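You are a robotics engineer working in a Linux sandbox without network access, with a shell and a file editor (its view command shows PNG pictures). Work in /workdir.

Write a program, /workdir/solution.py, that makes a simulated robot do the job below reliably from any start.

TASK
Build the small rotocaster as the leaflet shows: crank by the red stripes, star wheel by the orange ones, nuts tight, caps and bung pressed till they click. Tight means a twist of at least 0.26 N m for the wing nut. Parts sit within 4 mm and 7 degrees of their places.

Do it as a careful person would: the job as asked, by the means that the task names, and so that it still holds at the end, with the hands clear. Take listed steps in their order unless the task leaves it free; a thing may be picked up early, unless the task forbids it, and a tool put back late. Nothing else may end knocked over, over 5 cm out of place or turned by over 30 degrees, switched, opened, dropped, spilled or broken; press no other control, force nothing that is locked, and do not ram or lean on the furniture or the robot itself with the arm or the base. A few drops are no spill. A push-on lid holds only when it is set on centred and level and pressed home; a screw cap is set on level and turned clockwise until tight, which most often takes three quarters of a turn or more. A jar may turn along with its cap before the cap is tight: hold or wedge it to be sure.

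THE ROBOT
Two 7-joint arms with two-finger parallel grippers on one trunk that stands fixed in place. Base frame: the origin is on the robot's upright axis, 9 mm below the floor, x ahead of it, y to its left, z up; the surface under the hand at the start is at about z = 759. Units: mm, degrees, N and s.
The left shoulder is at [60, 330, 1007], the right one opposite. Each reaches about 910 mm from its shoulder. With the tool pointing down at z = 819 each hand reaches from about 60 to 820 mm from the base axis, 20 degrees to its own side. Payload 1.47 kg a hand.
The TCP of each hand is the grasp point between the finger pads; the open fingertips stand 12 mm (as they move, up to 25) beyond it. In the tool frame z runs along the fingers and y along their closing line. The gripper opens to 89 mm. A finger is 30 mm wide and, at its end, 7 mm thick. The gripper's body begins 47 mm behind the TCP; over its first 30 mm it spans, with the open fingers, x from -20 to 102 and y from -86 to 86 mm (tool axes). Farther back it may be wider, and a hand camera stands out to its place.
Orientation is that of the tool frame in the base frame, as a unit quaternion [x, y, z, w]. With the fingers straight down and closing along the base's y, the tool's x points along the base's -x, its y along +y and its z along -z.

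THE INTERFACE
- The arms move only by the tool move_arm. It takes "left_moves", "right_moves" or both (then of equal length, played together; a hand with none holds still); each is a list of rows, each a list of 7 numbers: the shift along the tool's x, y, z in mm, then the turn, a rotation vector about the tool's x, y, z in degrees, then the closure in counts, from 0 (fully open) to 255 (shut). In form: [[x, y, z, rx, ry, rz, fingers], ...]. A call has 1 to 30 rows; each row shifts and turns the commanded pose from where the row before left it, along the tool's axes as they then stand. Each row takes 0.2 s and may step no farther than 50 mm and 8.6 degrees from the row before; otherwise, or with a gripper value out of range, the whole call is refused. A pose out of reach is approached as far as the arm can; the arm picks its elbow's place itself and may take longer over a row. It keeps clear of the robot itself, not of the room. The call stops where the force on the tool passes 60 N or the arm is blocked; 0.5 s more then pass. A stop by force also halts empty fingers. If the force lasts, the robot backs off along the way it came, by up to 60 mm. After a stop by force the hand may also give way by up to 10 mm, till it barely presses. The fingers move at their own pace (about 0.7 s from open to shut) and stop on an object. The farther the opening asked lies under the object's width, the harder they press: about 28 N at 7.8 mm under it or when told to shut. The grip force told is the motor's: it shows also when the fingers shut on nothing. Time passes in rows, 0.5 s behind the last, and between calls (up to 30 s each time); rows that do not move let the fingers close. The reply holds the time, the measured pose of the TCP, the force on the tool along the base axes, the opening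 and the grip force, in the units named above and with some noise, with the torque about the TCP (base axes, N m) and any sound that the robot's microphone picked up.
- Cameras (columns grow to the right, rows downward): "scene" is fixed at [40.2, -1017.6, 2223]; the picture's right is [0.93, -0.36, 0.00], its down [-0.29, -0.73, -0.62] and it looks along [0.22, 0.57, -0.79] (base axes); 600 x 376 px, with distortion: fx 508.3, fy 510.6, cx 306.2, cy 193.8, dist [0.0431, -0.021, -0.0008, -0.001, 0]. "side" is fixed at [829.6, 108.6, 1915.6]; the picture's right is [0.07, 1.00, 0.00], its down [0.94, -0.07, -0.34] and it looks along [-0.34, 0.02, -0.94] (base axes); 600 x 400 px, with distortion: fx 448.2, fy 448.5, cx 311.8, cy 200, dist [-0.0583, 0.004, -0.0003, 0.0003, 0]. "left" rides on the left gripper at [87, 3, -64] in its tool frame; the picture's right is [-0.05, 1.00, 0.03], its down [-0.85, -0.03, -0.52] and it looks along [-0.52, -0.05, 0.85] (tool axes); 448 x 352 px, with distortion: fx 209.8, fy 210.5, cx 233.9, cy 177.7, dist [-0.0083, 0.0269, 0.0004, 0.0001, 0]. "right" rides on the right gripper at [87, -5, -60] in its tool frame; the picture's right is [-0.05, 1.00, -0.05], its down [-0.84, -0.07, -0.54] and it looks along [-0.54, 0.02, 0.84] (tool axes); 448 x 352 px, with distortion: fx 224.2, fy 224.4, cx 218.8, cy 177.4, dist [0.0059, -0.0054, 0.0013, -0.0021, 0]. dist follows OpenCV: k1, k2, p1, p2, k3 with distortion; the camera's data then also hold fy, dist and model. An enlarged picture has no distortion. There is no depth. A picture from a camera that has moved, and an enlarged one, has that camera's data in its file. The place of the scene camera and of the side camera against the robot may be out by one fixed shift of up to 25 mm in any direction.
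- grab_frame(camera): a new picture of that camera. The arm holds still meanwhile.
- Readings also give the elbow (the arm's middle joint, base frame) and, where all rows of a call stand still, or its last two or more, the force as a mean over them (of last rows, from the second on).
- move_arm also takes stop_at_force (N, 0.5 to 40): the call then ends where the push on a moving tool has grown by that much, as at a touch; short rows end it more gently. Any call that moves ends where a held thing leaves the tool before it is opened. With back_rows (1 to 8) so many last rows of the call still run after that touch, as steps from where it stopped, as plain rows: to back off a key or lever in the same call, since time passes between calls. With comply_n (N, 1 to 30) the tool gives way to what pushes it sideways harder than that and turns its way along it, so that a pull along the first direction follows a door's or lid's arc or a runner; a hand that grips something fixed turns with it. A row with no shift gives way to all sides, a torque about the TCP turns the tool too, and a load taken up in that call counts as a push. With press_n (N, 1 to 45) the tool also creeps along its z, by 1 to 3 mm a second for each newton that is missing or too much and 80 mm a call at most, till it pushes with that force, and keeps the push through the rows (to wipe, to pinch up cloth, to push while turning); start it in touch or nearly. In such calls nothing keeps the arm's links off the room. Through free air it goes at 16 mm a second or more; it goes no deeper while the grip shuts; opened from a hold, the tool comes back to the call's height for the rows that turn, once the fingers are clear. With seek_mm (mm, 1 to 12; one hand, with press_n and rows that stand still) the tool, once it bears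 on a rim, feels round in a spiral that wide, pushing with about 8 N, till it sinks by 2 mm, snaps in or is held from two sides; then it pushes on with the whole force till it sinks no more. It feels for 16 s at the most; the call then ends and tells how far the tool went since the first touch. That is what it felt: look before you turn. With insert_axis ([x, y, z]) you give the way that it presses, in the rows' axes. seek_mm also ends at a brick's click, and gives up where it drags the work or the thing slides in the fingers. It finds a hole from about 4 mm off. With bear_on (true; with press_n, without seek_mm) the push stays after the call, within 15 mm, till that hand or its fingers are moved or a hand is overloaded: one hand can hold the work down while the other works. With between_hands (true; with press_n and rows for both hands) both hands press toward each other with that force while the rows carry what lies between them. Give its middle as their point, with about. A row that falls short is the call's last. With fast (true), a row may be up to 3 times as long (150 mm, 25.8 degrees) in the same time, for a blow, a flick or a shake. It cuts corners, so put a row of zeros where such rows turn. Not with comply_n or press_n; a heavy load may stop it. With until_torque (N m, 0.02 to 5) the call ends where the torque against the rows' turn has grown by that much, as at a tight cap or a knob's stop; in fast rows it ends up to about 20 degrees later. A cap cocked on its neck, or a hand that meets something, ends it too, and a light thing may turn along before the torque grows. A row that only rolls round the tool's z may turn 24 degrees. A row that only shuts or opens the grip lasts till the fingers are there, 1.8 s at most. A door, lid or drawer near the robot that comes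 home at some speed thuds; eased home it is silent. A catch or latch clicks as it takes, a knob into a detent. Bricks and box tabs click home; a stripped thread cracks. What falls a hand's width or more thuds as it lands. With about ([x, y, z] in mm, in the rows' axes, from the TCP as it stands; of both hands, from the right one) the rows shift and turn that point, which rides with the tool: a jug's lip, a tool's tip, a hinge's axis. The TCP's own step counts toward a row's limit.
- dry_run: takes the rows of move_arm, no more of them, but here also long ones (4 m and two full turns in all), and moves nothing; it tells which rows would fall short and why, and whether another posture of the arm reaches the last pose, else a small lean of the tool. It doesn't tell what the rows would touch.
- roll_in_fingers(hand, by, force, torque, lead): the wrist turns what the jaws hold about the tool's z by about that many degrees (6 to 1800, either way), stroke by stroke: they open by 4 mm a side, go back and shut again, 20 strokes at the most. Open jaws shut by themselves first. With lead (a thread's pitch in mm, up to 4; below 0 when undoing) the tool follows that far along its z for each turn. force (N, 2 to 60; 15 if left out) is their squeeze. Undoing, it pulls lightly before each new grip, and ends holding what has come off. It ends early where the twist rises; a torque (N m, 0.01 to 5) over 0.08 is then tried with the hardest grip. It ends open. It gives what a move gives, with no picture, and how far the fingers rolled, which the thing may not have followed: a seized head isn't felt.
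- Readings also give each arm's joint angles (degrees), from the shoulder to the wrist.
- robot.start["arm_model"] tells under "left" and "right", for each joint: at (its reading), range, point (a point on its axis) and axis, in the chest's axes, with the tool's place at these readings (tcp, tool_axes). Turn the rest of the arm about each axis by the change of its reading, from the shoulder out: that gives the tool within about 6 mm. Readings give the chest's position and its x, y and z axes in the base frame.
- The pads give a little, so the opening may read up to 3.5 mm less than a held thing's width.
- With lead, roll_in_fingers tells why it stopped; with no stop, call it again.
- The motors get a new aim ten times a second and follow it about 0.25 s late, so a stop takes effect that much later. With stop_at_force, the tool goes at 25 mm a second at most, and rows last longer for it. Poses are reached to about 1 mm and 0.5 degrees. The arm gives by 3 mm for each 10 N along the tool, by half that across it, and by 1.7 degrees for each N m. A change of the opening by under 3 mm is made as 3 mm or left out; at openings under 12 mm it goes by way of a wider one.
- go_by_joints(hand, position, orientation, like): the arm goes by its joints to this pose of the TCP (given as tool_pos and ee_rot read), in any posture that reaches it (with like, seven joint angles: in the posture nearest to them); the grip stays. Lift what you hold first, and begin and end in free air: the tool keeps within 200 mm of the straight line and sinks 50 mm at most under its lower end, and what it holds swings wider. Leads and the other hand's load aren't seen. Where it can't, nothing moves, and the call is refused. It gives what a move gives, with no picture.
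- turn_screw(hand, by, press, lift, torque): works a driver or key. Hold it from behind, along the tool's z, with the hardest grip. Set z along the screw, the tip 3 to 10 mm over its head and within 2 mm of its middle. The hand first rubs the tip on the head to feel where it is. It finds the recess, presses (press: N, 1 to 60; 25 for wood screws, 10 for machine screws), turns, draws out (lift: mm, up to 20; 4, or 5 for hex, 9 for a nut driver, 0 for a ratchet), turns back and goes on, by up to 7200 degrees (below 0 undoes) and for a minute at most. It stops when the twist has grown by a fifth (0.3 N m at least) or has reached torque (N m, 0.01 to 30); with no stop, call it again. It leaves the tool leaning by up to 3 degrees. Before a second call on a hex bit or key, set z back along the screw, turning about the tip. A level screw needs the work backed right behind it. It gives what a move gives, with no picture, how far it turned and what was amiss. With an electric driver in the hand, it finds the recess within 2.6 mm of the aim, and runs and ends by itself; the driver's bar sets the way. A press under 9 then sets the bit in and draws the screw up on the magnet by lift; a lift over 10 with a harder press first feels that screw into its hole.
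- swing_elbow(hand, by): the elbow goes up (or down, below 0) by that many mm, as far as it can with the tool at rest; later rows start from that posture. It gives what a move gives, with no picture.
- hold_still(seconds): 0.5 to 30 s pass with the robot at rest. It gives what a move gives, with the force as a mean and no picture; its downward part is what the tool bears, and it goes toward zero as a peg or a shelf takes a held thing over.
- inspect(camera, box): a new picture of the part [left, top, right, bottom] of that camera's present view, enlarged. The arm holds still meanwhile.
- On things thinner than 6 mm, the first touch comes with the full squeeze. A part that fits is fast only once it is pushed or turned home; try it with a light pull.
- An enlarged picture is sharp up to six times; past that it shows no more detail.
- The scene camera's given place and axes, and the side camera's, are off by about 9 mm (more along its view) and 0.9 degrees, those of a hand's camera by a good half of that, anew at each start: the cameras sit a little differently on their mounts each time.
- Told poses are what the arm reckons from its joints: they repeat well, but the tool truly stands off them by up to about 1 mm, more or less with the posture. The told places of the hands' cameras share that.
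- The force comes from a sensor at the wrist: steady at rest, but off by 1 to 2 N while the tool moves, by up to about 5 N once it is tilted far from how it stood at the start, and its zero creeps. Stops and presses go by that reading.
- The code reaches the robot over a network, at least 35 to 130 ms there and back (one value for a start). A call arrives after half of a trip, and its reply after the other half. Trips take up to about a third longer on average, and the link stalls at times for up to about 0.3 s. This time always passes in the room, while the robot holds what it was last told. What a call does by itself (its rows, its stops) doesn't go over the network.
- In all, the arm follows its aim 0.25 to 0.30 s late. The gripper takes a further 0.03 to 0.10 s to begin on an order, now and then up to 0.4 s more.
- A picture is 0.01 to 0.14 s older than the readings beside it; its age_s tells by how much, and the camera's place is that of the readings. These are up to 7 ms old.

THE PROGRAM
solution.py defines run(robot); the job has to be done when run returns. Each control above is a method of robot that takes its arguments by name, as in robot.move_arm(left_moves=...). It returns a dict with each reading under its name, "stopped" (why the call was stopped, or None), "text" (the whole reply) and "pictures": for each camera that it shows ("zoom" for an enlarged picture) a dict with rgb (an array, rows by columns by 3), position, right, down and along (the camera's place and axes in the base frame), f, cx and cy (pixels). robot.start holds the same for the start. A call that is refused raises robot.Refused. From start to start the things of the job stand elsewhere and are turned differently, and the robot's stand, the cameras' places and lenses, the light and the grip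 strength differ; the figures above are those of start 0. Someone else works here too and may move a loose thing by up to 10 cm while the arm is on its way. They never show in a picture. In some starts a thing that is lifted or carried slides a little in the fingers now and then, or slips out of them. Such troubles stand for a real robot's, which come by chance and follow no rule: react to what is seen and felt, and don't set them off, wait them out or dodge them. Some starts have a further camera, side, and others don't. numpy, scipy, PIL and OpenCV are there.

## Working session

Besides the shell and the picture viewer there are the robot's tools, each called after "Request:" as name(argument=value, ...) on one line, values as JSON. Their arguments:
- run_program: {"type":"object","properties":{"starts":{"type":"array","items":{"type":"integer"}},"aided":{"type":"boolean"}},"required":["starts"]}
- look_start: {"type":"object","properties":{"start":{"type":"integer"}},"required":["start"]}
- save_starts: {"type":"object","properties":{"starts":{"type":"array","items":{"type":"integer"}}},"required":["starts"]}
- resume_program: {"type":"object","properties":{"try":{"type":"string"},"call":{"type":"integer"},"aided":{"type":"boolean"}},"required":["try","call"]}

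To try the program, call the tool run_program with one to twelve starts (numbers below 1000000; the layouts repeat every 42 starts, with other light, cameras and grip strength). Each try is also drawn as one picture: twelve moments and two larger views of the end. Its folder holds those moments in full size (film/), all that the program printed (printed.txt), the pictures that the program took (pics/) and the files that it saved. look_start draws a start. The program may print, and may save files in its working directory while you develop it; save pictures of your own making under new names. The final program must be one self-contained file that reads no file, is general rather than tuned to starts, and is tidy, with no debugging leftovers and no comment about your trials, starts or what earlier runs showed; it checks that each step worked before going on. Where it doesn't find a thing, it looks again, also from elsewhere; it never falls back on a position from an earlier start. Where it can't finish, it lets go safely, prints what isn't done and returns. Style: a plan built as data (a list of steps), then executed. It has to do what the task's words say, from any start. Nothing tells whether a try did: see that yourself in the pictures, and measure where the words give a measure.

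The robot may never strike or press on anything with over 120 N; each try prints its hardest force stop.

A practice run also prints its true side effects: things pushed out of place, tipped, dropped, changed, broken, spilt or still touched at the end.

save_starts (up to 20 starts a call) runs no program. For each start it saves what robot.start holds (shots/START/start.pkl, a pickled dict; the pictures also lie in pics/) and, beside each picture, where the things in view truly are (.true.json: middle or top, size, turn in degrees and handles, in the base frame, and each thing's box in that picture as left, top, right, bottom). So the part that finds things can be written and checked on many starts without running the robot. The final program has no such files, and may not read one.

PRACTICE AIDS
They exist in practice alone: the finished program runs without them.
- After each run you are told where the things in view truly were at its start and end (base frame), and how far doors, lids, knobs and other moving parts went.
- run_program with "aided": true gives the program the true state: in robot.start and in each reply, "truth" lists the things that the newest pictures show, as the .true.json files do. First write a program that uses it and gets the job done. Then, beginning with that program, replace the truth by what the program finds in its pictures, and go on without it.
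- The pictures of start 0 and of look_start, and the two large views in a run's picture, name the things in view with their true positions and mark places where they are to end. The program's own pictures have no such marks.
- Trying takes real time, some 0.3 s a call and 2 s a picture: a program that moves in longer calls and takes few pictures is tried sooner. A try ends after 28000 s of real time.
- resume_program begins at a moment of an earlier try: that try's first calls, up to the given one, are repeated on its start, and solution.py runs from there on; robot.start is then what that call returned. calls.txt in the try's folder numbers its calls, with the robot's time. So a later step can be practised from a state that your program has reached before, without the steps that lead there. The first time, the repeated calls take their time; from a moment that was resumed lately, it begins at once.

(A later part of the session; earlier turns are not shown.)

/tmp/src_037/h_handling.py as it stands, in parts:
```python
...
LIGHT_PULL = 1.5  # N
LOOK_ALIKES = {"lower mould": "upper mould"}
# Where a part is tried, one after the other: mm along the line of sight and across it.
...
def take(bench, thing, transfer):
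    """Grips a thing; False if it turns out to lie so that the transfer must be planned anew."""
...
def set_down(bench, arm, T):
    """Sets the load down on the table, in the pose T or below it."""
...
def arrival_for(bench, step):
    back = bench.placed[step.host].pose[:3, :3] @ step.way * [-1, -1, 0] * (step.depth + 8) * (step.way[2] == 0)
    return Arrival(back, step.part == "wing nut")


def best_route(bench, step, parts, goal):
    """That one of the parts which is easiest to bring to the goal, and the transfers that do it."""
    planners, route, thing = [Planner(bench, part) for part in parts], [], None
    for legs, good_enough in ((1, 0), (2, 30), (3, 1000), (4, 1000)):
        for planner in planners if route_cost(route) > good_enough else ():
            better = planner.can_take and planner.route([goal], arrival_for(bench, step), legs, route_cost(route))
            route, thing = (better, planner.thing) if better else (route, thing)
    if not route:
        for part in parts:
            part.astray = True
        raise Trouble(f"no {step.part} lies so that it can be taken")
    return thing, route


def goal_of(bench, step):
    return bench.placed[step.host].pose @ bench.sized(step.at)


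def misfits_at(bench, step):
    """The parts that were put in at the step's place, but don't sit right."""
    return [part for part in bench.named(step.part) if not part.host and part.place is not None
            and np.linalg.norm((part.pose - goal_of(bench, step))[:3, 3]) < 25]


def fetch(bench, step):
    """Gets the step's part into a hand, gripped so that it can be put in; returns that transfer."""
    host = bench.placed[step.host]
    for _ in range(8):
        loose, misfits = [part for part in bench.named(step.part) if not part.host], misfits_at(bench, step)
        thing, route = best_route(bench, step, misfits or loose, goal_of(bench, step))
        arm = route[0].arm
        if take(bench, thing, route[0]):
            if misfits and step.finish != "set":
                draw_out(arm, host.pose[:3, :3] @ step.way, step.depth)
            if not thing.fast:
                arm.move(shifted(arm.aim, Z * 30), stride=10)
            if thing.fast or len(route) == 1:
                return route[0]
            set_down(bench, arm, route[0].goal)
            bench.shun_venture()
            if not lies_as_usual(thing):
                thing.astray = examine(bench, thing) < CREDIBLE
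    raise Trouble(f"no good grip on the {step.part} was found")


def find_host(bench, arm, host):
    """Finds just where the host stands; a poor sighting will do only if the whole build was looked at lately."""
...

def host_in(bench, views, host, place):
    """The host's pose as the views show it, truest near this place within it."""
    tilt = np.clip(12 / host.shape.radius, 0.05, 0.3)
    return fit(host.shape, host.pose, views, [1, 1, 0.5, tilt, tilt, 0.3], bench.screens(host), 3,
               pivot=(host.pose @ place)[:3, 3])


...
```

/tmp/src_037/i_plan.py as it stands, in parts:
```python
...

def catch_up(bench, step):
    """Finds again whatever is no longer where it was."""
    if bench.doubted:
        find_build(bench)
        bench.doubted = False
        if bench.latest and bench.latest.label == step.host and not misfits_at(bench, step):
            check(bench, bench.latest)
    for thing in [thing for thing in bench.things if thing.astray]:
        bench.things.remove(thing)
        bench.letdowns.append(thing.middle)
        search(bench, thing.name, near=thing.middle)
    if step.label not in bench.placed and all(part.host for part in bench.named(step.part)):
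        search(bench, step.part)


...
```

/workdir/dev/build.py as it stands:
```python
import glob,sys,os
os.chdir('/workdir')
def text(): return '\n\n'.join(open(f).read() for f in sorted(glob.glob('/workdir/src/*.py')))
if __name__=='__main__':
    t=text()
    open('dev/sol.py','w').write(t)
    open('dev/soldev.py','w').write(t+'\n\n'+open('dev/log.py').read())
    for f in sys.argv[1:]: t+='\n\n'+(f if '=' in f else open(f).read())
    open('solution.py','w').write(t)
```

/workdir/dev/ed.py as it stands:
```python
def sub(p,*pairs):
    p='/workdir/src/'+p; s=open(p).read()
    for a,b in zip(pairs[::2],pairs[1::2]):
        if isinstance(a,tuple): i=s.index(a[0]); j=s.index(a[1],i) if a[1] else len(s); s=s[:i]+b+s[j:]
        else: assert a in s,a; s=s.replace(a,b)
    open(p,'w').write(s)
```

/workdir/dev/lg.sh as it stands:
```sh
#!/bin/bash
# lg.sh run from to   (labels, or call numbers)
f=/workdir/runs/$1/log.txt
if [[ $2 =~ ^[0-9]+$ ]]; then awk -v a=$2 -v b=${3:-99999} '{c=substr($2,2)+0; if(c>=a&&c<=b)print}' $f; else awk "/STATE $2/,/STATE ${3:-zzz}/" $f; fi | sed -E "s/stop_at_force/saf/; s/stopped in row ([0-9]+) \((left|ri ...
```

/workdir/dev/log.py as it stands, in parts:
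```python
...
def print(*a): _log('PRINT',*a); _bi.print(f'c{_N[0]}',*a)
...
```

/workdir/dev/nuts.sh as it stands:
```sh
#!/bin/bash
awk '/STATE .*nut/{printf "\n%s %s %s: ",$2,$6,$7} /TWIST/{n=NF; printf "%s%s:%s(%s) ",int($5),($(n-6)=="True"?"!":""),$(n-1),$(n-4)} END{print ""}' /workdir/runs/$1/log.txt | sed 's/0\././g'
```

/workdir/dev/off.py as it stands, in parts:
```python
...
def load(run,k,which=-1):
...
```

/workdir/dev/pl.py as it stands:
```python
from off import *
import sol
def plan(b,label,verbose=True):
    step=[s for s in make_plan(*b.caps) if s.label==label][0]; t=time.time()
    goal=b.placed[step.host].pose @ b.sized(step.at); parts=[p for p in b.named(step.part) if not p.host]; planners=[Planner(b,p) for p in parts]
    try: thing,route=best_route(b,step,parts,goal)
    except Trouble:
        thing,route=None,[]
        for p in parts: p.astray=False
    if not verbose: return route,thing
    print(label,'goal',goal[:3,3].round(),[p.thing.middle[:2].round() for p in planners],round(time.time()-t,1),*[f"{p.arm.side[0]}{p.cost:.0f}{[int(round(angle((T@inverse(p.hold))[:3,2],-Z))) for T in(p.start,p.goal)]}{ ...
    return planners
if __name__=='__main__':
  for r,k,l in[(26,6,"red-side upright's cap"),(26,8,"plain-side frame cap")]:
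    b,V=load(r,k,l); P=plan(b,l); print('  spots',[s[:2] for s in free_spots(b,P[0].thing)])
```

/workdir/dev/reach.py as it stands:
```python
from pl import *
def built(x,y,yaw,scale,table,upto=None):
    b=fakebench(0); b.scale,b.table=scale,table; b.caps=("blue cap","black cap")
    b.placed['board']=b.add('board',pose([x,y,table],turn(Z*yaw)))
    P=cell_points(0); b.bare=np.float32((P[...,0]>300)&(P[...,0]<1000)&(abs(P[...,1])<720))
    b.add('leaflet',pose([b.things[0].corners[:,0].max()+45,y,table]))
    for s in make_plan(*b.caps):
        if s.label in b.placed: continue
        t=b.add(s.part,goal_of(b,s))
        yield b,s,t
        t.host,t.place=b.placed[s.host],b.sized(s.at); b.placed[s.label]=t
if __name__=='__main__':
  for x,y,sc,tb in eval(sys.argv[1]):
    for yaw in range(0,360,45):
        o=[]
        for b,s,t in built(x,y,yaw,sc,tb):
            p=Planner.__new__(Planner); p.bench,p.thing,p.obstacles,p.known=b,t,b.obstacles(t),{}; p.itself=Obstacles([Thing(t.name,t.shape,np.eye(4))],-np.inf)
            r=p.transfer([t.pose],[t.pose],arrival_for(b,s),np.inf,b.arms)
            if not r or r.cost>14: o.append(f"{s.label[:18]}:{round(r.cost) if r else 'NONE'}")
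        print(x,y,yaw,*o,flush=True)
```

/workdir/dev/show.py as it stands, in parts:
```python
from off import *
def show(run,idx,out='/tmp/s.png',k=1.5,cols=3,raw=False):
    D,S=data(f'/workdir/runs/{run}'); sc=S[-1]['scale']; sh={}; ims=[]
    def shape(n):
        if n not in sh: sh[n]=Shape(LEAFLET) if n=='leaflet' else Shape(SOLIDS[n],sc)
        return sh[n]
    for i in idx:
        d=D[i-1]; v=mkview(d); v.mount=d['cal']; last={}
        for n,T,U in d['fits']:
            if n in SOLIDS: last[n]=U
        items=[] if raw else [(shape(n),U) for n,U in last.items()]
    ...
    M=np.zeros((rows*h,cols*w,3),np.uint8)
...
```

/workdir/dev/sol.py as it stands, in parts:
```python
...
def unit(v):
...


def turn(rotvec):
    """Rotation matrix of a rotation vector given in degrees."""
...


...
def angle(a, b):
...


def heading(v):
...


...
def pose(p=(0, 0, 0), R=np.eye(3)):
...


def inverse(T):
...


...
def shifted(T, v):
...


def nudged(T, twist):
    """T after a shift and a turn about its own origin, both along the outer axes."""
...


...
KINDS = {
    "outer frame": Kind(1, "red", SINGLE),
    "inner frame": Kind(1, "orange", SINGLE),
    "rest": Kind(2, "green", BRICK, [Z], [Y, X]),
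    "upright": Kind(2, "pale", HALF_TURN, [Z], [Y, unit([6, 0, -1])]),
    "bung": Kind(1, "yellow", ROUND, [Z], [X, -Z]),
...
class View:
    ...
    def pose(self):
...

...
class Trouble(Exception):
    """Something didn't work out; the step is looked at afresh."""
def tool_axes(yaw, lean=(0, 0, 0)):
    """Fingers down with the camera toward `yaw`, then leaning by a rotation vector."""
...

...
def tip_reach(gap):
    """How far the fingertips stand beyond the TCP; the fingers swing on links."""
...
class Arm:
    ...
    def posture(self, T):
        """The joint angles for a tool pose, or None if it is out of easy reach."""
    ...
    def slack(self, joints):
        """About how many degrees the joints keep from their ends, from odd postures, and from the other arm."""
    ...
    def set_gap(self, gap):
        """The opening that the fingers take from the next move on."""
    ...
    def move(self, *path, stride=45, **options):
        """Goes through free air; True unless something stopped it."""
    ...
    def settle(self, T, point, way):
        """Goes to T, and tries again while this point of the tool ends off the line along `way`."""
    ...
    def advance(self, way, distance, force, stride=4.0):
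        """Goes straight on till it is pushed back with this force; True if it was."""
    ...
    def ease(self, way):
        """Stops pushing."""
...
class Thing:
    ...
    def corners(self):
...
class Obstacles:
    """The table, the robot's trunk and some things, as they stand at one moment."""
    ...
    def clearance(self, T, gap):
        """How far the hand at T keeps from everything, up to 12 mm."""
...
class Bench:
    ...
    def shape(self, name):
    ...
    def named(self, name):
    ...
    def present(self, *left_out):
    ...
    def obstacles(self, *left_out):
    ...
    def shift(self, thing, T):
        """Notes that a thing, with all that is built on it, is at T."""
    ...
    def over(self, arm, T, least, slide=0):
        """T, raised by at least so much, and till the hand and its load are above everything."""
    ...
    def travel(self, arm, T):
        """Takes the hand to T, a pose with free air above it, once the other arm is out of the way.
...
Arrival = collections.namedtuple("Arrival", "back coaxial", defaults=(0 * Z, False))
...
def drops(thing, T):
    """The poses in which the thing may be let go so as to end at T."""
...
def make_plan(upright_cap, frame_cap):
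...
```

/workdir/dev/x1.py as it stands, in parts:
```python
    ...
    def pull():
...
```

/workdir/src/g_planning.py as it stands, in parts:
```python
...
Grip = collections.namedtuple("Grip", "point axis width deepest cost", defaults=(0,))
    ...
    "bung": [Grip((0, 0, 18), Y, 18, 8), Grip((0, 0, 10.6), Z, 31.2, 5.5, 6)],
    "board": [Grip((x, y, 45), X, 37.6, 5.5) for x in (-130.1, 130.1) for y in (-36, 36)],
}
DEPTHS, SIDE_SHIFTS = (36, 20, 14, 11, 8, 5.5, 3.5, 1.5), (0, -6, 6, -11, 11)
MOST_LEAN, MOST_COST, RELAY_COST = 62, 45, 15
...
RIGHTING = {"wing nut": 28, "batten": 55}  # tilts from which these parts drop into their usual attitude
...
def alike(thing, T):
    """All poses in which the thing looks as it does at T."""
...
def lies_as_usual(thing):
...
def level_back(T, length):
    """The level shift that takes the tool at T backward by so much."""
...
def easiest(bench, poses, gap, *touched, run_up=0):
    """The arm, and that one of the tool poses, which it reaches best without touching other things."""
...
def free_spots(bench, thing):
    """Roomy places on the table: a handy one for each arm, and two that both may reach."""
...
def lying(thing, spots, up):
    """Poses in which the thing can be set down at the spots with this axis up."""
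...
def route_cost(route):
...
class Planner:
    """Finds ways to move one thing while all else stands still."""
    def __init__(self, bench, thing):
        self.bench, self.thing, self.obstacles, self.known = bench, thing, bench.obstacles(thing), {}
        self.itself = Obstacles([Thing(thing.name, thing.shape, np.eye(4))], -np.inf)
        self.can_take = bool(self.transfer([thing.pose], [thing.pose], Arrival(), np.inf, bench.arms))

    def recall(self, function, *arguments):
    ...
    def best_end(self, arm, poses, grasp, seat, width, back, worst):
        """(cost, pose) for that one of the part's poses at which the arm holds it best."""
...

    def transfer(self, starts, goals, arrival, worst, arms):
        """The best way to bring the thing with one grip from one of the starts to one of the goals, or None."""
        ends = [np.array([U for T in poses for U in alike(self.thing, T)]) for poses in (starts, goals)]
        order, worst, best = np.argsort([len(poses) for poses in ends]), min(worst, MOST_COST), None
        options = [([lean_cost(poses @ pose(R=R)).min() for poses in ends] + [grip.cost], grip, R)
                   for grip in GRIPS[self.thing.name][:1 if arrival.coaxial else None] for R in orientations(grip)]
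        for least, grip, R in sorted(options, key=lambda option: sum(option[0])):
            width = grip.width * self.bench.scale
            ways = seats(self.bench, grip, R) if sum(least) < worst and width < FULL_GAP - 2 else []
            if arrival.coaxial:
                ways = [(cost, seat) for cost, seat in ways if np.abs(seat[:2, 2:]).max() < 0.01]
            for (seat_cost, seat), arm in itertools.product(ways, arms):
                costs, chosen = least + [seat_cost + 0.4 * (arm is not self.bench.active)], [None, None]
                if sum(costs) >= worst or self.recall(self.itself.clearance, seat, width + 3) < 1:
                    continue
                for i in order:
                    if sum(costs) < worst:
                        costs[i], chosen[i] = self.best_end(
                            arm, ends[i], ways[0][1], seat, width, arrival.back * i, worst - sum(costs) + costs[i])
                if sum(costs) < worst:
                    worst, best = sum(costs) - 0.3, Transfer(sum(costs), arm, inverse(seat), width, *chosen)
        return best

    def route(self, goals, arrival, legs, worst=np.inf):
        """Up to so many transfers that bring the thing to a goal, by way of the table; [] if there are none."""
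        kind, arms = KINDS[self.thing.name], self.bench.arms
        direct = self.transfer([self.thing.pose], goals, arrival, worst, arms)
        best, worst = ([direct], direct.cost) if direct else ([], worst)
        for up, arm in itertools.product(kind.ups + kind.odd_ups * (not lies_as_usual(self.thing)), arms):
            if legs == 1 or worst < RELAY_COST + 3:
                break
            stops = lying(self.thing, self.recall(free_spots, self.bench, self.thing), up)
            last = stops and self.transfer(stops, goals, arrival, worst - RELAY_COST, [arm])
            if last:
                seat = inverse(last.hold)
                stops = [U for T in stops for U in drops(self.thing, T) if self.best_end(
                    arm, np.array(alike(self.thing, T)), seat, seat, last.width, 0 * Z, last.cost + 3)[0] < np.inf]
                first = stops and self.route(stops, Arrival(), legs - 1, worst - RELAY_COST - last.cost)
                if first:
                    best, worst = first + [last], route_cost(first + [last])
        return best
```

```bash
cd /workdir/dev; cat > e.py <<'E'
from ed import sub
sub('g_planning.py',
'''    "board": [Grip((x, y, 45), X, 37.6, 5.5) for x in (-130.1, 130.1) for y in (-36, 36)],
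''','',
'''            stops = lying(self.thing, self.recall(free_spots, self.bench, self.thing), up)
''','''            stops = [T for T in lying(self.thing, self.recall(free_spots, self.bench, self.thing), up)
                     if not any(np.allclose(T[:2], goal[:2]) for goal in goals)]
''')
sub('h_handling.py',
'''def misfits_at(bench, step):
    """The parts that were put in at the step's place, but don't sit right."""
    return [part for part in bench.named(step.part) if not part.host and part.place is not None
            and np.linalg.norm((part.pose - goal_of(bench, step))[:3, 3]) < 25]
''','''def parts_at(bench, step):
    """The parts that were put in at the step's place."""
    return [part for part in bench.named(step.part)
            if part.place is not None and np.linalg.norm((part.pose - goal_of(bench, step))[:3, 3]) < 25]


def misfits_at(bench, step):
    return [part for part in parts_at(bench, step) if not part.host]
''',
'''def host_in(bench, views, host, place):''','''def beyond_reach(bench, step):
    """Whether the step's place is so far off that no hand holds the part there with ease."""
    goal = goal_of(bench, step)
    part, *_ = parts_at(bench, step) or [Thing(step.part, bench.shape(step.part), goal)]
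    return (all(np.linalg.norm((goal[:3, 3] - arm.shoulder)[:2]) > EASY_REACH for arm in bench.arms)
            and not Planner(bench, part).transfer([goal], [goal], arrival_for(bench, step), 20, bench.arms))


def hooks(bench, end):
    """Tool poses that have one finger behind the socket at this end of the board, and room to pull."""
    loose = Obstacles([thing for thing in bench.present(bench.placed["board"]) if not thing.host], bench.table)
    for side, lean in itertools.product((1, -1), (52, 60)):
        R = turn(-Z * 90 * side) @ tool_axes(0, -Y * lean)
        tips = np.array([111.3, 32 * side, 25]) * bench.scale + [HOOK_GAP / 2 - 5, 0, 17]
        T = end @ pose(tips - R[:, 2] * tip_reach(HOOK_GAP), R)
        if loose.clearance(shifted(T, end[:3, 0] * HAUL), HOOK_GAP) > 2:
            yield T


def draw_nearer(bench):
    """Slides the board lengthwise toward the robot, with all that is built on it."""
    board = bench.placed["board"]
    end = board.pose @ pose(R=turn(Z * 180 * (board.pose[0, 0] > 0)))
    arm, T = easiest(bench, hooks(bench, end), HOOK_GAP, run_up=RUN_UP)
    way, back, seat = end[:3, 0], level_back(T, RUN_UP), inverse(board.pose) @ T
    arm.set_gap(HOOK_GAP)
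    bench.travel(arm, bench.over(arm, shifted(T, back), 40))
    find_host(bench, arm, board)
    start = shifted(board.pose @ seat, back)
    arm.settle(start, Z * 15, unit(back))
    if arm.advance(-unit(back), RUN_UP, 5):
        arm.move(start, stride=10)
        raise Trouble("the finger met something on its way behind the socket")
    hooked, bench.doubted = arm.aim, True
    arm.advance(way, HAUL, 30)
    gone = (arm.aim - hooked)[:3, 3] - 6 * way
    bench.shift(board, shifted(board.pose, gone))
    arm.move(shifted(hooked, gone), shifted(start, gone), stride=8)


def host_in(bench, views, host, place):''',
'''LOOK_ALIKES =''','''EASY_REACH = 600
HOOK_GAP, RUN_UP, HAUL = 80, 80, 44  # the hand's opening, its level way in and its pull, for drawing the board nearer
LOOK_ALIKES =''')
sub('i_plan.py','''            catch_up(bench, step)
''','''            catch_up(bench, step)
            if beyond_reach(bench, step):
                draw_nearer(bench)
                catch_up(bench, step)
''')
E
python3 e.py; cd ..; python3 dev/build.py dev/log.py; cd dev; cat > drag.py <<'E'
from reach import *
for x,y,sc,tb in eval(sys.argv[1]):
    for yaw in range(0,360,30):
        o=[]
        for b,s,t in built(x,y,yaw,sc,tb):
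            b.things.remove(t)
            if beyond_reach(b,s):
                B=b.placed['board']; end=B.pose@pose(R=turn(Z*180*(B.pose[0,0]>0)))
                try:
                    arm,T=easiest(b,hooks(b,end),HOOK_GAP,run_up=80); o.append(f"{s.label[:6]} {arm.side[0]}{angle(T[:3,2],-Z):.0f} room {b.obstacles().clearance(T,80):.1f} {arm.slack(arm.posture(shifted(T,level_back(T,80)+end[:3,0]*40))):.0f}")
                    b.shift(B,shifted(B.pose,end[:3,0]*38)); t.pose=goal_of(b,s); o.append('STILL' if beyond_reach(b,s) else '')
                except Trouble: o.append('NONE')
            b.things.append(t)
        if o: print(x,y,yaw,*o,flush=True)
E
(timeout 550 python3 drag.py "[(640,0,1.08,757)]" > /tmp/a.txt 2>&1 &  timeout 550 python3 drag.py "[(660,-40,1,745),(620,0,.93,745)]" > /tmp/b.txt 2>&1; wait); cat /tmp/a.txt /tmp/b.txt | cut -c1-120; python3 -c "
from pl import *
b,V=load(37,30,'outer frame'); P=plan(b,'outer frame'); print([s[:2] for s in free_spots(b,P[0].thing)])"
```

```text
640 0 0 first  r60 room 3.1 11 STILL
640 0 30 crank r60 room 3.1 19 STILL first  r60 room 3.1 16 
640 0 60 crank r60 room 3.1 11 STILL first  r60 room 3.1 8 STILL
640 0 120 second l60 room 3.1 11 STILL
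640 0 150 second l60 room 3.1 4 STILL
640 0 180 second r60 room 3.1 11 STILL
640 0 210 second r60 room 3.1 19 STILL
640 0 240 NONE
640 0 300 first  l60 room 3.1 11 STILL
640 0 330 first  l60 room 3.1 4 STILL
660 -40 0 first  l60 room 3.1 13 STILL
660 -40 30 crank r60 room 3.1 20  first  r60 room 3.1 16 
660 -40 60 crank r60 room 3.1 8 STILL first  r60 room 3.1 5 
660 -40 90 first  l60 room 3.1 19 STILL
660 -40 120 first  l60 room 3.1 14  second l60 room 3.1 10 STILL
660 -40 150 second l60 room 3.1 3 STILL
660 -40 180 second r60 room 3.1 12 STILL
660 -40 210 second r60 room 3.1 20 STILL
660 -40 240 NONE
660 -40 270 NONE
660 -40 300 first  l60 room 3.1 14 STILL
660 -40 330 first  l60 room 3.1 3 STILL
620 0 0 first  l52 room 1.3 15 
620 0 30 first  r52 room 1.3 20 
620 0 60 crank r52 room 1.3 16 
620 0 150 second l52 room 1.3 11 
620 0 180 second r52 room 1.3 15 
620 0 210 second r52 room 1.3 20 
620 0 330 first  l52 room 1.3 20 
outer frame goal [555. 122. 889.] [array([902., 514.])] 26.1
[array([830., 505.]), array([820., 565.]), array([785., 620.]), array([790., 450.])]
```

```bash
cd /workdir/dev; cat > t30.py <<'E'
from reach import *
for b,s,t in built(620,0,0,.93,745):
    if s.label=='first wing nut':
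        B=b.placed['board']; end=B.pose@pose(R=turn(Z*180))
        for T in hooks(b,end): print(sorted((round(Obstacles([u],-np.inf).clearance(T,80),1),u.name[:5]) for u in b.things)[:3])
b,V=load(37,30,'outer frame')
th=b.named('outer frame')[0]
P=Planner(b,th)
step=[s for s in make_plan(*b.caps) if s.label=='outer frame'][0]; goal=goal_of(b,step)
t0=time.time()
for sp in free_spots(b,th):
    o=[]
    for T in lying(th,[sp],Z):
        a=P.transfer([th.pose],drops(th,T),Arrival(),np.inf,b.arms); c=P.transfer([T],[goal],Arrival(),np.inf,b.arms)
        o.append(f"{heading(T[:3,0]):.0f}:{round(a.cost) if a else '-'}/{round(c.cost) if c else '-'}")
    print(sp[:2],*o,round(time.time()-t0))
E
python3 t30.py
```

```text
[(np.float64(1.3), 'outer'), (np.float64(4.4), 'board'), (12, 'batte')]
[(np.float64(3.1), 'board'), (np.float64(10.9), 'outer'), (12, 'batte')]
[(np.float64(1.3), 'outer'), (np.float64(4.4), 'board'), (12, 'batte')]
[(np.float64(3.1), 'board'), (np.float64(10.9), 'outer'), (12, 'batte')]
[830. 505.] 0:5/1 45:-/1 90:-/2 135:-/1 180:-/1 -135:-/1 -90:7/6 -45:5/3 7
[820. 565.] 0:5/1 45:-/1 90:-/2 135:-/1 180:-/1 -135:-/1 -90:9/7 -45:5/4 13
[785. 620.] 0:5/1 45:-/1 90:-/1 135:-/1 180:-/1 -135:-/1 -90:9/5 -45:5/4 19
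[790. 450.] 0:5/1 45:-/1 90:-/1 135:-/1 180:-/1 -135:-/1 -90:5/4 -45:5/3 25
```

```bash
cd /workdir/dev; cat > e.py <<'E'
from ed import sub
sub('g_planning.py',
('''    def route(self, goals, arrival, legs''',None),
'''    def stops(self):
        """For each axis that may point up, the poses in which the thing can be set down on its way."""
        kind, spots = KINDS[self.thing.name], self.recall(free_spots, self.bench, self.thing)
        return [lying(self.thing, spots, up) for up in kind.ups + kind.odd_ups * (not lies_as_usual(self.thing)) if spots]

    def direct(self, goal, arrival, worst):
        """The best route of one transfer; [] if there is none."""
        only = self.transfer([self.thing.pose], [goal], arrival, worst)
        return [only] if only else []

    def relayed(self, goal, arrival, worst):
        """A route by way of the table that ends with the best grip there is; [] if there is none."""
        best = []
        for stops, arm in itertools.product(self.stops(), self.bench.arms):
            last = worst > RELAY_COST + 3 and self.transfer(stops, [goal], arrival, worst - RELAY_COST, arm)
            if last:
                seat = inverse(last.hold)
                stops = [U for T in stops for U in drops(self.thing, T) if self.best_end(
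                    arm, np.array(alike(self.thing, T)), seat, seat, last.width, 0 * Z, last.cost + 3)[0] < np.inf]
                first = stops and self.transfer([self.thing.pose], stops, Arrival(), worst - RELAY_COST - last.cost)
                if first:
                    best, worst = [first, last], route_cost([first, last])
        return best

    def detour(self, goal, arrival, worst):
        """The first of as many transfers as it takes, found by working back from the goal; None if none do."""
        stops, goals, first = sum(self.stops(), []), [goal], None
        while goals and not first:
            onward = [self.transfer([T], goals, arrival, worst) for T in stops]
            goals, arrival = [U for T in itertools.compress(stops, onward) for U in drops(self.thing, T)], Arrival()
            stops = [T for T, leg in zip(stops, onward) if not leg]
            first = self.transfer([self.thing.pose], goals) if goals else None
        return first
''',
'''    def transfer(self, starts, goals, arrival, worst, arms):''','''    def transfer(self, starts, goals, arrival=Arrival(), worst=MOST_COST, *arms):''',
'''itertools.product(ways, arms):''','''itertools.product(ways, arms or self.bench.arms):''',
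'''        self.can_take = bool(self.transfer([thing.pose], [thing.pose], Arrival(), np.inf, bench.arms))
''','''
    def can_take(self):
        return bool(self.transfer([self.thing.pose], [self.thing.pose]))
''')
sub('h_handling.py',
('''def best_route(''','''def goal_of'''),'''def next_transfer(bench, step, parts):
    """That one of the parts which is easiest to bring to its place, its next transfer, and whether that is its last."""
    planners = [planner for planner in (Planner(bench, part) for part in parts) if planner.can_take()]
    goal, arrival, route, thing = goal_of(bench, step), arrival_for(bench, step), [], None
    for find, good_enough in ((Planner.direct, 0), (Planner.relayed, 30)):
        for planner in planners if route_cost(route) > good_enough else ():
            better = find(planner, goal, arrival, route_cost(route))
            route, thing = (better, planner.thing) if better else (route, thing)
    if route:
        return thing, route[0], len(route) == 1
    for worst, planner in itertools.product((MOST_COST / 2, MOST_COST), planners):
        first = planner.detour(goal, arrival, worst)
        if first:
            return planner.thing, first, False
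    for part in parts:
        part.astray = True
    raise Trouble(f"no {step.part} lies so that it can be taken")


''',
'''        thing, route = best_route(bench, step, misfits or loose, goal_of(bench, step))
        arm = route[0].arm
        if take(bench, thing, route[0]):''','''        thing, transfer, last = next_transfer(bench, step, misfits or loose)
        arm = transfer.arm
        if take(bench, thing, transfer):''',
'''            if thing.fast or len(route) == 1:
                return route[0]
            set_down(bench, arm, route[0].goal)''','''            if thing.fast or last:
                return transfer
            set_down(bench, arm, transfer.goal)''',
'''arrival_for(bench, step), 20, bench.arms))''','''arrival_for(bench, step), 20))''',
'''(1, -1), (52, 60))''','''(1, -1), (56, 60))''')
sub('i_plan.py','''            if beyond_reach(bench, step):
                draw_nearer(bench)
                catch_up(bench, step)
''','''            if beyond_reach(bench, step):
                draw_nearer(bench)
                continue
''')
E
python3 e.py; cd ..; python3 dev/build.py dev/log.py; cd dev; cat > pl.py <<'E'
from off import *
def plan(b,label,verbose=True):
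    step=[s for s in make_plan(*b.caps) if s.label==label][0]; t=time.time()
    parts=[p for p in b.named(step.part) if not p.host]; keep=[p.pose for p in parts]; route=[]; thing=None
    try:
        for _ in range(6):
            thing,tr,last=next_transfer(b,step,parts); route.append(tr)
            if last: break
            thing.pose=tr.goal
            for T in sum(Planner(b,Thing(thing.name,thing.shape,tr.start)).stops(),[]) if thing.name in RIGHTING else ():
                for U in drops(Thing(thing.name,thing.shape,tr.start),T):
                    if np.allclose(U[:3,:3],tr.goal[:3,:3],atol=1e-3) or any(np.allclose(A[:3,:3],tr.goal[:3,:3],atol=1e-3) for A in alike(thing,U)): thing.pose=pose(tr.goal[:3,3],T[:3,:3])
            thing.pose=shifted(thing.pose,Z*(b.table-thing.corners[:,2].min()))
        else: route=[]
    except Trouble: thing,route=None,[]
    for p,k in zip(parts,keep): p.astray=False; p.pose=k
    if not verbose: return route,thing
    print(label,round(time.time()-t,1),*[f"{p.arm.side[0]}{p.cost:.0f}{[int(round(angle((T@inverse(p.hold))[:3,2],-Z))) for T in(p.start,p.goal)]}{p.goal[:2,3].round()}" for p in route])
E
python3 -c "
from pl import *
b,V=load(37,30,'outer frame'); plan(b,'outer frame')
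t=b.named('outer frame')[0]; T=t.pose
for d in ([60,0],[100,0],[70,70],[0,100]):
  for yaw in (0,90,200):
    t.pose=nudged(T,[*d,0,0,0,yaw]); print(d,yaw,end=' '); plan(b,'outer frame')
"; cat plan_odd.py
```

```text
outer frame 21.3 l5[23, 23][819. 505.] l1[0, 0][555. 122.]
[60, 0] 0 outer frame 22.2 l14[38, 38][830. 516.] l6[0, 0][555. 122.]
[60, 0] 90 outer frame 2.9 l22[45, 45][555. 122.]
[60, 0] 200 outer frame 2.3 l13[37, 37][555. 122.]
[100, 0] 0 outer frame 2.7
[100, 0] 90 outer frame 2.8
[100, 0] 200 outer frame 2.7
[70, 70] 0 outer frame 2.8
[70, 70] 90 outer frame 2.7
[70, 70] 200 outer frame 3.1 l23[52, 52][555. 122.]
[0, 100] 0 outer frame 21.8 l10[30, 30][819. 505.] l1[0, 0][555. 122.]
[0, 100] 90 outer frame 2.4 l16[30, 30][555. 122.]
[0, 100] 200 outer frame 1.6 l7[22, 22][555. 122.]
from pl import *
def d(p): return f"{p.arm.side[0]}{p.cost:.0f}({','.join(str(int(round(angle((T@inverse(p.hold))[:3,2],-Z)))) for T in(p.start,p.goal))})"
LAB=['peg','orange-side rest','plain-side upright',"red-side upright's cap",'plain-side frame cap','crank','star wheel','lower mould','upper mould','batten','second wing nut','bung']
if __name__=='__main__':
  only=[a for a in sys.argv[1:] if not a.isdigit()]
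  for k in [int(a) for a in sys.argv[1:] if a.isdigit()]:
    for l in LAB:
        if only and not any(o in l for o in only): continue
        rnd=np.random.default_rng(k+len(l))
        b,V=load(31,k,l); step=[s for s in make_plan(*b.caps) if s.label==l][0]
        parts=[p for p in b.named(step.part) if not p.host]; th=parts[0]
        for p in parts[1:]: b.things.remove(p)
        start=th.middle; goal=goal_of(b,step)[:3,3]; o=[]
        for up in KINDS[th.name].ups[1:]+KINDS[th.name].odd_ups:
            for _ in range(300):
                p=start+(goal-start)*rnd.uniform(0,.8)+rnd.normal(0,35,3); p[2]=b.table
                T=lying(th,[p],up)[0]; T=pose(p,turn(Z*rnd.uniform(0,360)))@shifted(T,-p); th.pose=T
                pts=carry(T,th.shape.skin)
                if all(x.shape.outside(carry(inverse(x.pose),pts))>3 for x in b.present(th)) and not on_board(b,p): break
            t=time.time(); r,_=plan(b,l,False)
            o.append(f"{'XYZ'[np.abs(up).argmax()]}{'-'*int(up.sum()<0)}:"+('>'.join(map(d,r)) or f'NONE{p[:2].round()}')+f'[{time.time()-t:.0f}s]')
        print(k,th.name,*o,flush=True)
```

```bash
cd /workdir; python3 dev/build.py dev/log.py "_LIMIT=12000" "RESUME=('037_start31',678)"; cd dev; (nohup python3 plan_odd.py 11 14 > /tmp/odd.txt 2>&1 &); sleep 5; cat /tmp/odd.txt; ls ../runs | grep 031
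```

```text
Traceback (most recent call last):
  File "/workdir/dev/plan_odd.py", line 10, in <module>
    b,V=load(31,k,l); step=[s for s in make_plan(*b.caps) if s.label==l][0]
        ~~~~^^^^^^^^
  File "/workdir/dev/off.py", line 49, in load
    r=f'/workdir/runs/{run:03d}_start{k}'; D,S=data(r); f=Bench(NS(start=pickle.load(open(r+'/start.pkl','rb'))))
                                               ~~~~^^^
  File "/workdir/dev/off.py", line 13, in data
    D,S=pickle.load(open(r+'/data.pkl','rb'))
                    ~~~~^^^^^^^^^^^^^^^^^^^^
FileNotFoundError: [Errno 2] No such file or directory: '/workdir/runs/031_start11/data.pkl'
031_start14
031_start17
031_start42
031_start44
031_start46
031_start48
031_start49
031_start50
031_start51
031_start52
```

Request:
resume_program(try="037_start31", call=678)

```text
start 31: the program ran to its end; ended at 1795 s after 467 calls; force stops 0; side effects: none; picture: runs/038_start31/film.png
truly, at the start (base frame, mm): caster base board middle [624.0, 20.0, 767.0], turned -14.0 degrees; upright middle [722.0, -341.0, 823.0], turned 173.0 degrees; frame rest middle [477.0, 504.0, 804.0], turned -91.0 degrees; upright middle [715.0, -399.0, 823.0], turned 171.0 degrees; frame rest middle [692.0, 587.0, 804.0], turned -89.0 degrees; striker peg middle [363.0, -508.0, 769.0], turned -177.0 degrees; outer frame middle [824.0, 389.0, 760.0], turned 83.0 degrees; inner frame middle [519.0, 288.0, 780.0], turned 138.0 degrees; star wheel middle [708.0, -458.0, 784.0], turned 83.0 degrees; crank middle [400.0, 1.0, 755.0], turned -92.0 degrees; lower mould half middle [718.0, -263.0, 759.0], turned 148.0 degrees; upper mould half middle [380.0, -411.0, 757.0], turned 125.0 degrees; clamp batten middle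 [458.0, -172.0, 751.0], turned -145.0 degrees; blue bearing cap middle [594.0, -194.0, 756.0], turned -137.0 degrees; blue bearing cap middle [366.0, -185.0, 753.0], turned 56.0 degrees; black bearing cap middle [512.0, -297.0, 753.0], turned -106.0 degrees
truly, at the end (base frame, mm): caster base board middle [592.0, 24.0, 767.0], turned -17.0 degrees; upright middle [471.0, 60.0, 824.0], turned -107.0 degrees; frame rest middle [573.0, -39.0, 812.0], turned -17.0 degrees; upright middle [712.0, -13.0, 824.0], turned 73.0 degrees; frame rest middle [611.0, 87.0, 812.0], turned 163.0 degrees; striker peg middle [612.0, 17.0, 776.0], turned 160.0 degrees; outer frame middle [602.0, 20.0, 883.0], turned -17.0 degrees; inner frame middle [590.0, 14.0, 903.0], turned -17.0 degrees; star wheel middle [565.0, -68.0, 887.0], turned 163.0 degrees; crank middle [742.0, -49.0, 885.0], turned -17.0 degrees; lower mould half middle [593.0, 23.0, 889.0], turned -17.0 degrees; upper mould half middle [593.0, 23.0, 907.0], turned -17.0 degrees; clamp batten middle [592.0, 23.0, 923.0], turned 163.0 degrees; blue bearing cap middle [712.0, -13.0, 894.0], turned -106.0 degrees; blue bearing cap middle [471.0, 60.0, 894.0], turned 73.0 degrees; black bearing cap middle [614.0, 95.0, 894.0], turned -17.0 degrees
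c818 second wing nut: the wing nut has slipped out of the fingers
c1140 The rotocaster is built.
c1140 real 2316 cpu 30 pics 54
```

```bash
cd /workdir; dev/lg.sh 038_start31 678 720 | grep -v go_b; dev/nuts.sh 038_start31 | cut -c1-60,200-400 | tail -4; dev/lg.sh 038_start31 795 822 | grep -v go_b; python3 dev/build.py dev/log.py "_LIMIT=12000" "RESUME=('037_start30',233)" "UNTIL=\"red-side upright's cap\""; cd dev; (nohup python3 plan_odd.py 14 17 > /tmp/odd.txt 2>&1 &)
```

```text
[c678 p0] == STATE first wing nut
[c683 p1] sight board [.7 .1 1.] [-. -. .] sup .79
[c689 p1] (state)
[c696 p4] take wing nut right .48 [0, 0] w 3.09 [518. -409. 756.]
[c700 p5] sight wing nut [.5 .1 .] [. -. -3.6] sup .94
[c707 p5] set_down [380. -115. 752.]
[c710 p6] hand wing nut [-.3 -. .1] [-.2 .1 .3] sup .91
[c713 p6] r {saf: 2.5} TOUCH [380.6 -114.4 782.1] F [.7 .9 .2] M [-.15 .1 .01] g 3.2
[c718 p6] take wing nut left 4.3 [0, 0] w 3.09 [380. -115. 756.]
c806 second wing: 2188!:-.13(1.37) 4:.1(1.36) 4:.12(1.35) -8
c965 first wing: 4:.01(1.0) 36:.02(.91) 36:.01(.81) 36:.01(.) 4:.3(.04) 4:.36(.03) 4:.4(.02) 0:.4(.02) 
c1006 second wing: 4:.1(.63) 4:.13(.62) 4:.14(.61) 4:.18(.59
c1030 first wing: 4:.33(.01) 4:.38(-.0) 4:.44(-.02) 0:.44(-.
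[c795 p11] l {p4, until_torque: .25} [637.3 9.4 964.4] F [.8 -.3 3.8] M [-.02 -.01 .01] g 3.2
[c801 p11] l {p4, until_torque: .25} [636.9 9.3 963.5] F [-.6 .4 3.6] M [-.08 .1 .01] g 3.2
[c801 p11] TWIST 1721.16 8 {until_torque: .25} False h 1.22 yaw -118.27 .04 3.2
[c801 p11] TWIST 0 8 {} False h 1.22 yaw -118.27 .04 3.2
[c806 p12] host inner frame [-1. -.2 .1] [-. .1 .4] sup .92
[c806 p12] CHECK 1 True [-.1 -. 1.1 .3 .4 .]
[c806 p12] == STATE second wing nut
[c806 p12] take wing nut right 20.35 [0, 0] w 3.09 [289. -328. 756.]
[c811 p13] sight wing nut [-.1 -.7 .] [-. -. -.8] sup .93
[c818 p13] PRINT second wing nut: the wing nut has slipped out of the fingers
[c820 p13] (state)
```

View /workdir/runs/038_start31/film.png

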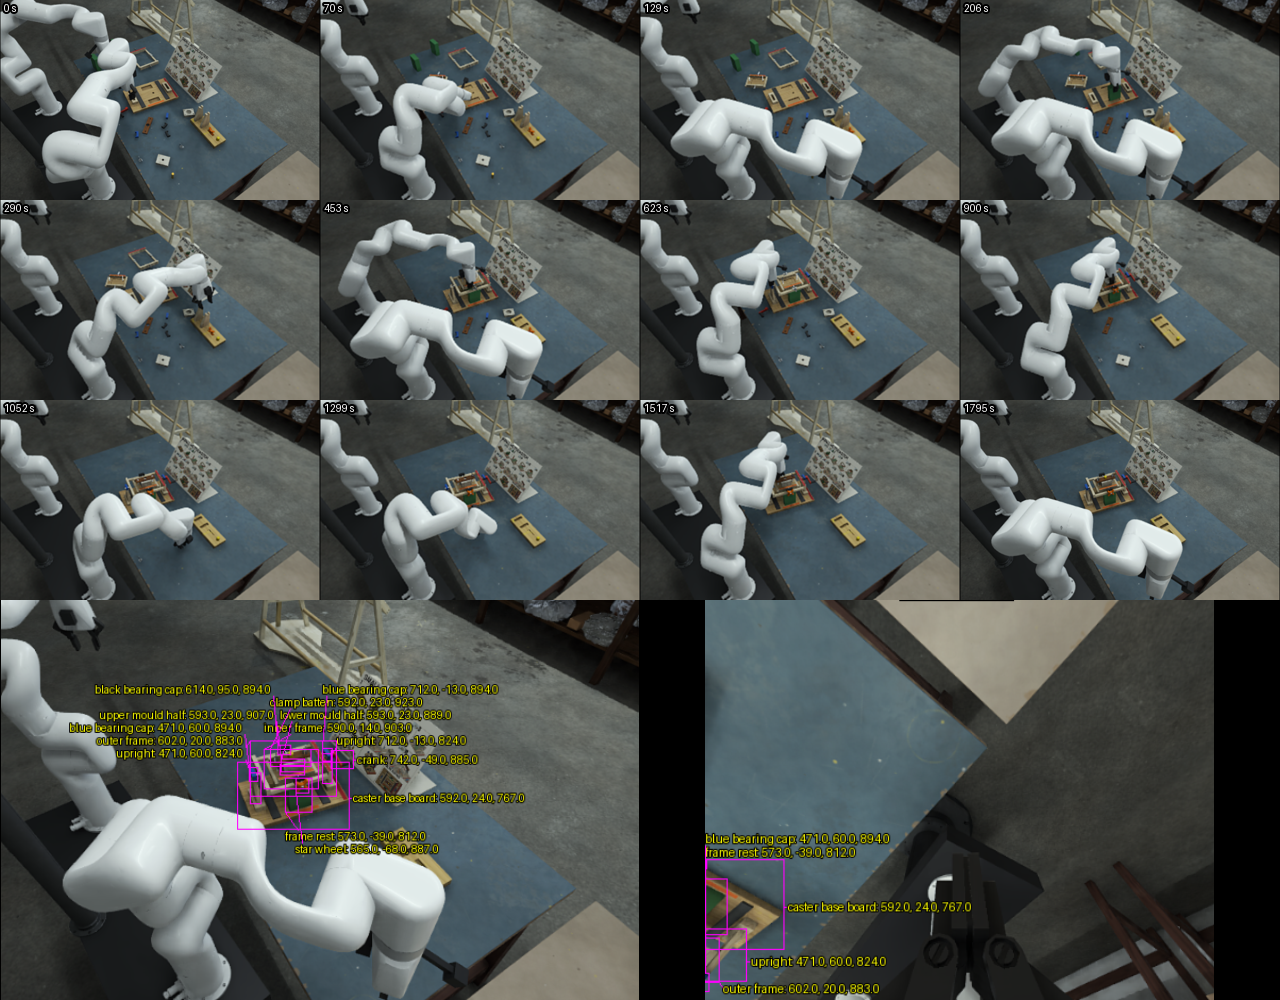

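Request:
resume_program(try="037_start30", call=233)

```text
start 30: the program ran to its end; ended at 536 s after 97 calls; force stops 0; side effects: none; picture: runs/039_start30/film.png
truly, at the start (base frame, mm): caster base board middle [554.0, 121.0, 775.0], turned 82.0 degrees; upright middle [682.0, -139.0, 837.0], turned -175.0 degrees; frame rest middle [538.0, 775.0, 815.0], turned 15.0 degrees; upright middle [688.0, -203.0, 837.0], turned -175.0 degrees; frame rest middle [549.0, 628.0, 815.0], turned 82.0 degrees; striker peg middle [629.0, -380.0, 777.0], turned 55.0 degrees; outer frame middle [902.0, 513.0, 767.0], turned -57.0 degrees; inner frame middle [516.0, 458.0, 789.0], turned -123.0 degrees; star wheel middle [776.0, -283.0, 775.0], turned 161.0 degrees; crank middle [743.0, -44.0, 761.0], turned -169.0 degrees; lower mould half middle [378.0, -382.0, 766.0], turned 65.0 degrees; upper mould half middle [474.0, -443.0, 764.0], turned 74.0 degrees; clamp batten middle [340.0, -227.0, 757.0], turned 97.0 degrees; blue bearing cap middle [587.0, -265.0, 759.0], turned -112.0 degrees; blue bearing cap middle [450.0, -245.0, 759.0], turned -105.0 degrees; black bearing cap middle [411.0, -90.0, 759.0], turned 111.0 degrees
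truly, at the end (base frame, mm): caster base board middle [554.0, 121.0, 775.0], turned 82.0 degrees; upright middle [574.0, 260.0, 838.0], turned 172.0 degrees; frame rest middle [482.0, 131.0, 825.0], turned -98.0 degrees; upright middle [535.0, -17.0, 838.0], turned 172.0 degrees; frame rest middle [627.0, 111.0, 825.0], turned 82.0 degrees; striker peg middle [557.0, 145.0, 784.0], turned 176.0 degrees; outer frame middle [556.0, 132.0, 904.0], turned 82.0 degrees; inner frame middle [565.0, 119.0, 926.0], turned 82.0 degrees; star wheel middle [776.0, -283.0, 775.0], turned 161.0 degrees; crank middle [743.0, -44.0, 761.0], turned -169.0 degrees; lower mould half middle [378.0, -382.0, 766.0], turned 65.0 degrees; upper mould half middle [474.0, -443.0, 764.0], turned 74.0 degrees; clamp batten middle [340.0, -227.0, 757.0], turned 97.0 degrees; blue bearing cap middle [587.0, -265.0, 759.0], turned -112.0 degrees; blue bearing cap middle [450.0, -245.0, 759.0], turned -105.0 degrees; black bearing cap middle [411.0, -90.0, 759.0], turned 111.0 degrees
c330 tep.label==UNTIL: raise RuntimeError('until')
                          ^^^^^^^^^^^^^^^^^^^^^^^^^^^
RuntimeError: until

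c330 real 363 cpu 41 pics 18
```

```bash
cd /workdir; cat /tmp/odd.txt; dev/lg.sh 037_start20 "star wheel" "lower mould" | grep -v go_b | head -40 | cut -c1-150; tail -12 runs/037_start20/log.txt | grep -v go_b | cut -c1-150
```

```text
14 peg X:r25(38,52)[2s]
14 rest Y:l21(38,52)[1s] X:l15(37,52)[0s]
14 upright Y:r6(0,0)>r22(37,53)[10s] X:r21(47,53)[0s]
14 black cap Y:r5(0,0)>r21(38,53)[7s] X:r18(37,52)>r2(0,0)[8s] Z-:r25(38,52)>r17(37,52)>r2(0,0)[45s]
14 blue cap Y:r9(15,15)>r27(60,30)>r1(0,0)[27s] X:r18(37,52)>r1(0,0)[6s] Z-:r25(38,52)>r17(37,52)>r1(0,0)[34s]
14 crank Z-:r20(38,53)>r16(39,53)[2s] X:r16(53,38)[0s]
14 star wheel Y:r25(38,53)[3s]
14 lower mould Y:r16(38,52)>r3(0,0)[4s] X:r15(37,52)>r3(0,0)[4s] Z-:r21(30,60)>r21(60,30)[6s]
14 upper mould Y:r16(38,52)>r0(0,0)[2s] X:r17(37,53)[0s] Z-:r23(38,52)>l17(38,52)[3s]
14 batten Y:r21(0,35)>r2(0,0)[2s]
14 wing nut Y:r23(30,55)>r1(0,0)[1s]
14 bung X:r19(52,38)>r1(0,0)[8s] Z-:NONE[ 608. -344.][52s]
17 peg X:r28(38,52)[2s]
17 rest Y:r21(53,38)[1s] X:r14(38,52)[0s]
17 upright Y:r6(0,0)>l22(37,52)[9s] X:l20(54,45)[0s]
17 blue cap Y:NONE[ 693. -217.][1s] X:r19(30,60)>l9(30,30)[7s] Z-:r6(7,7)>r25(38,52)>l18(38,52)>r4(15,15)[120s]
17 black cap Y:r16(38,38)>l25(45,45)[7s] X:r16(38,52)>r1(0,0)[2s] Z-:r25(38,52)>l18(38,52)>r1(0,0)[42s]
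17 crank Z-:r21(38,53)>l17(53,38)>r6(22,22)[51s] X:r19(53,38)>r6(22,22)[3s]
17 star wheel Y:r24(30,60)[3s]
17 lower mould Y:r16(38,52)>r3(0,0)[5s] X:r21(60,30)[1s] Z-:r19(38,52)>r22(60,30)[6s]
17 upper mould Y:r16(38,52)>r0(0,0)[2s] X:l16(52,37)[1s] Z-:r23(38,52)>l17(52,37)[4s]
17 batten Y:r21(0,35)>r2(0,0)[2s]
17 wing nut Y:r25(37,47)>r1(0,0)[1s]
17 bung X:r1(0,0)>r18(38,52)>r1(0,0)[30s] Z-:NONE[ 676. -319.][52s]
[c609 p109] == STATE star wheel
[c609 p109] take star wheel right 14.38 [38, 37] w 44.85 [606. -262. 776.]
[c613 p110] sight star wheel [-.1 .2 -.1] [-.2 -. .3] sup .88
[c625 p111] hand star wheel [. -.4 .1] [-.1 -.2 -.] sup .88
[c626 p112] sight inner frame [.8 -. .6] [-.1 -. .1] sup .76
[c630 p113] hand star wheel [-.2 . .1] [-. -.1 -.] sup .86
[c630 p113] host inner frame [.4 -.4 .2] [-.1 . .1] sup .74
[c636 p113] r {p7} [507.9 317. 922.] F [1.1 5.9 .2] M [.01 -.04 .04] g 44.7
[c636 p113] SHORT -6.15
[c637 p113] r {p1} [509.1 317.7 921.] F [.1 1.7 .1] M [-.09 -.01 .] g 44.7
[c639 p114] hand star wheel [. .1 .1] [.1 -.1 .1] sup .87
[c639 p114] host inner frame [.7 -.8 .6] [. . -.] sup .44
[c639 p114] (state)
[c645 p115] host inner frame [1.1 -.6 1.2] [-. -. .1] sup .41
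[c645 p115] CHECK 1 True [.3 3.4 -1.2 .4 -.1 -.2]
[c645 p115] == STATE lower mould
[c1079 p164] == STATE star wheel
[c1085 p167] host inner frame [.1 .4 -.] [-.1 . -.] sup .89
[c1085 p167] CHECK 3 True [. -1.4 -.7 .3 -. -.2]
[c1087 p167] (state)
[c1088 p167] PRINT The rotocaster is built.
[c1088 p167] == STATE end
[c1088 p167] PRINT real 2859 cpu 156 pics 167
[2847s c1079 p164]   CHECK 3 True [ 1.   0.2 -0.9  4.2  0.1  0.2]
[2847s c1079 p164] == STATE star wheel
[2855s c1085 p167]    host inner frame [ 0.1  0.4 -0. ] [-0.1  0.  -0. ] sup 0.89
[2855s c1085 p167]   CHECK 3 True [ 0.  -1.4 -0.7  0.3 -0.  -0.2]
[2857s c1087 p167]   (state)
[2859s c1088 p167] PRINT The rotocaster is built.
[2859s c1088 p167] == STATE end
[2859s c1088 p167] PRINT real 2859 cpu 156 pics 167
```

```bash
cd /workdir/dev; python3 show.py 037_start20 162 164 165 166 k=1 cols=4 raw=1; for k in 20 21 22 23 24 25 26 27 28 29; do echo -n "$k: "; ./nuts.sh 037_start$k | tail -3 | awk '{printf "%s %s | ", $2, $NF}'; echo; done
```

```text
20: first 0:.41(.17) | second 0:.41(-.21) | first 0:.72(-.01) | 
21: first 0:.44(-.09) | second 0:.42(-.15) | first 0:.41(.37) | 
22: first 0:.6(-.23) | second 0:.47(.26) | first 0:.7(-.01) | 
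23: first 0:.42(.08) | second 0:.41(-.15) | first 0:.53(.23) | 
24: first 0:.41(.51) | second 0:.4(-.11) | first 0:.5(-.0) | 
25: first 0:.73(.16) | second 0:.43(-.19) | first 0:.67(.68) | 
26: first 0:.48(-.01) | second 0:.4(.37) | first 0:.6(-.01) | 
27: first 0:.43(-.02) | second 0:.44(.09) | first 0:.6(-.01) | 
28: first 0:.47(.2) | second 0:.42(-.23) | first 0:.51(.29) | 
29: first 0:.44(-.35) | second 0:.44(.51) | first 0:.47(-.01) | 
```

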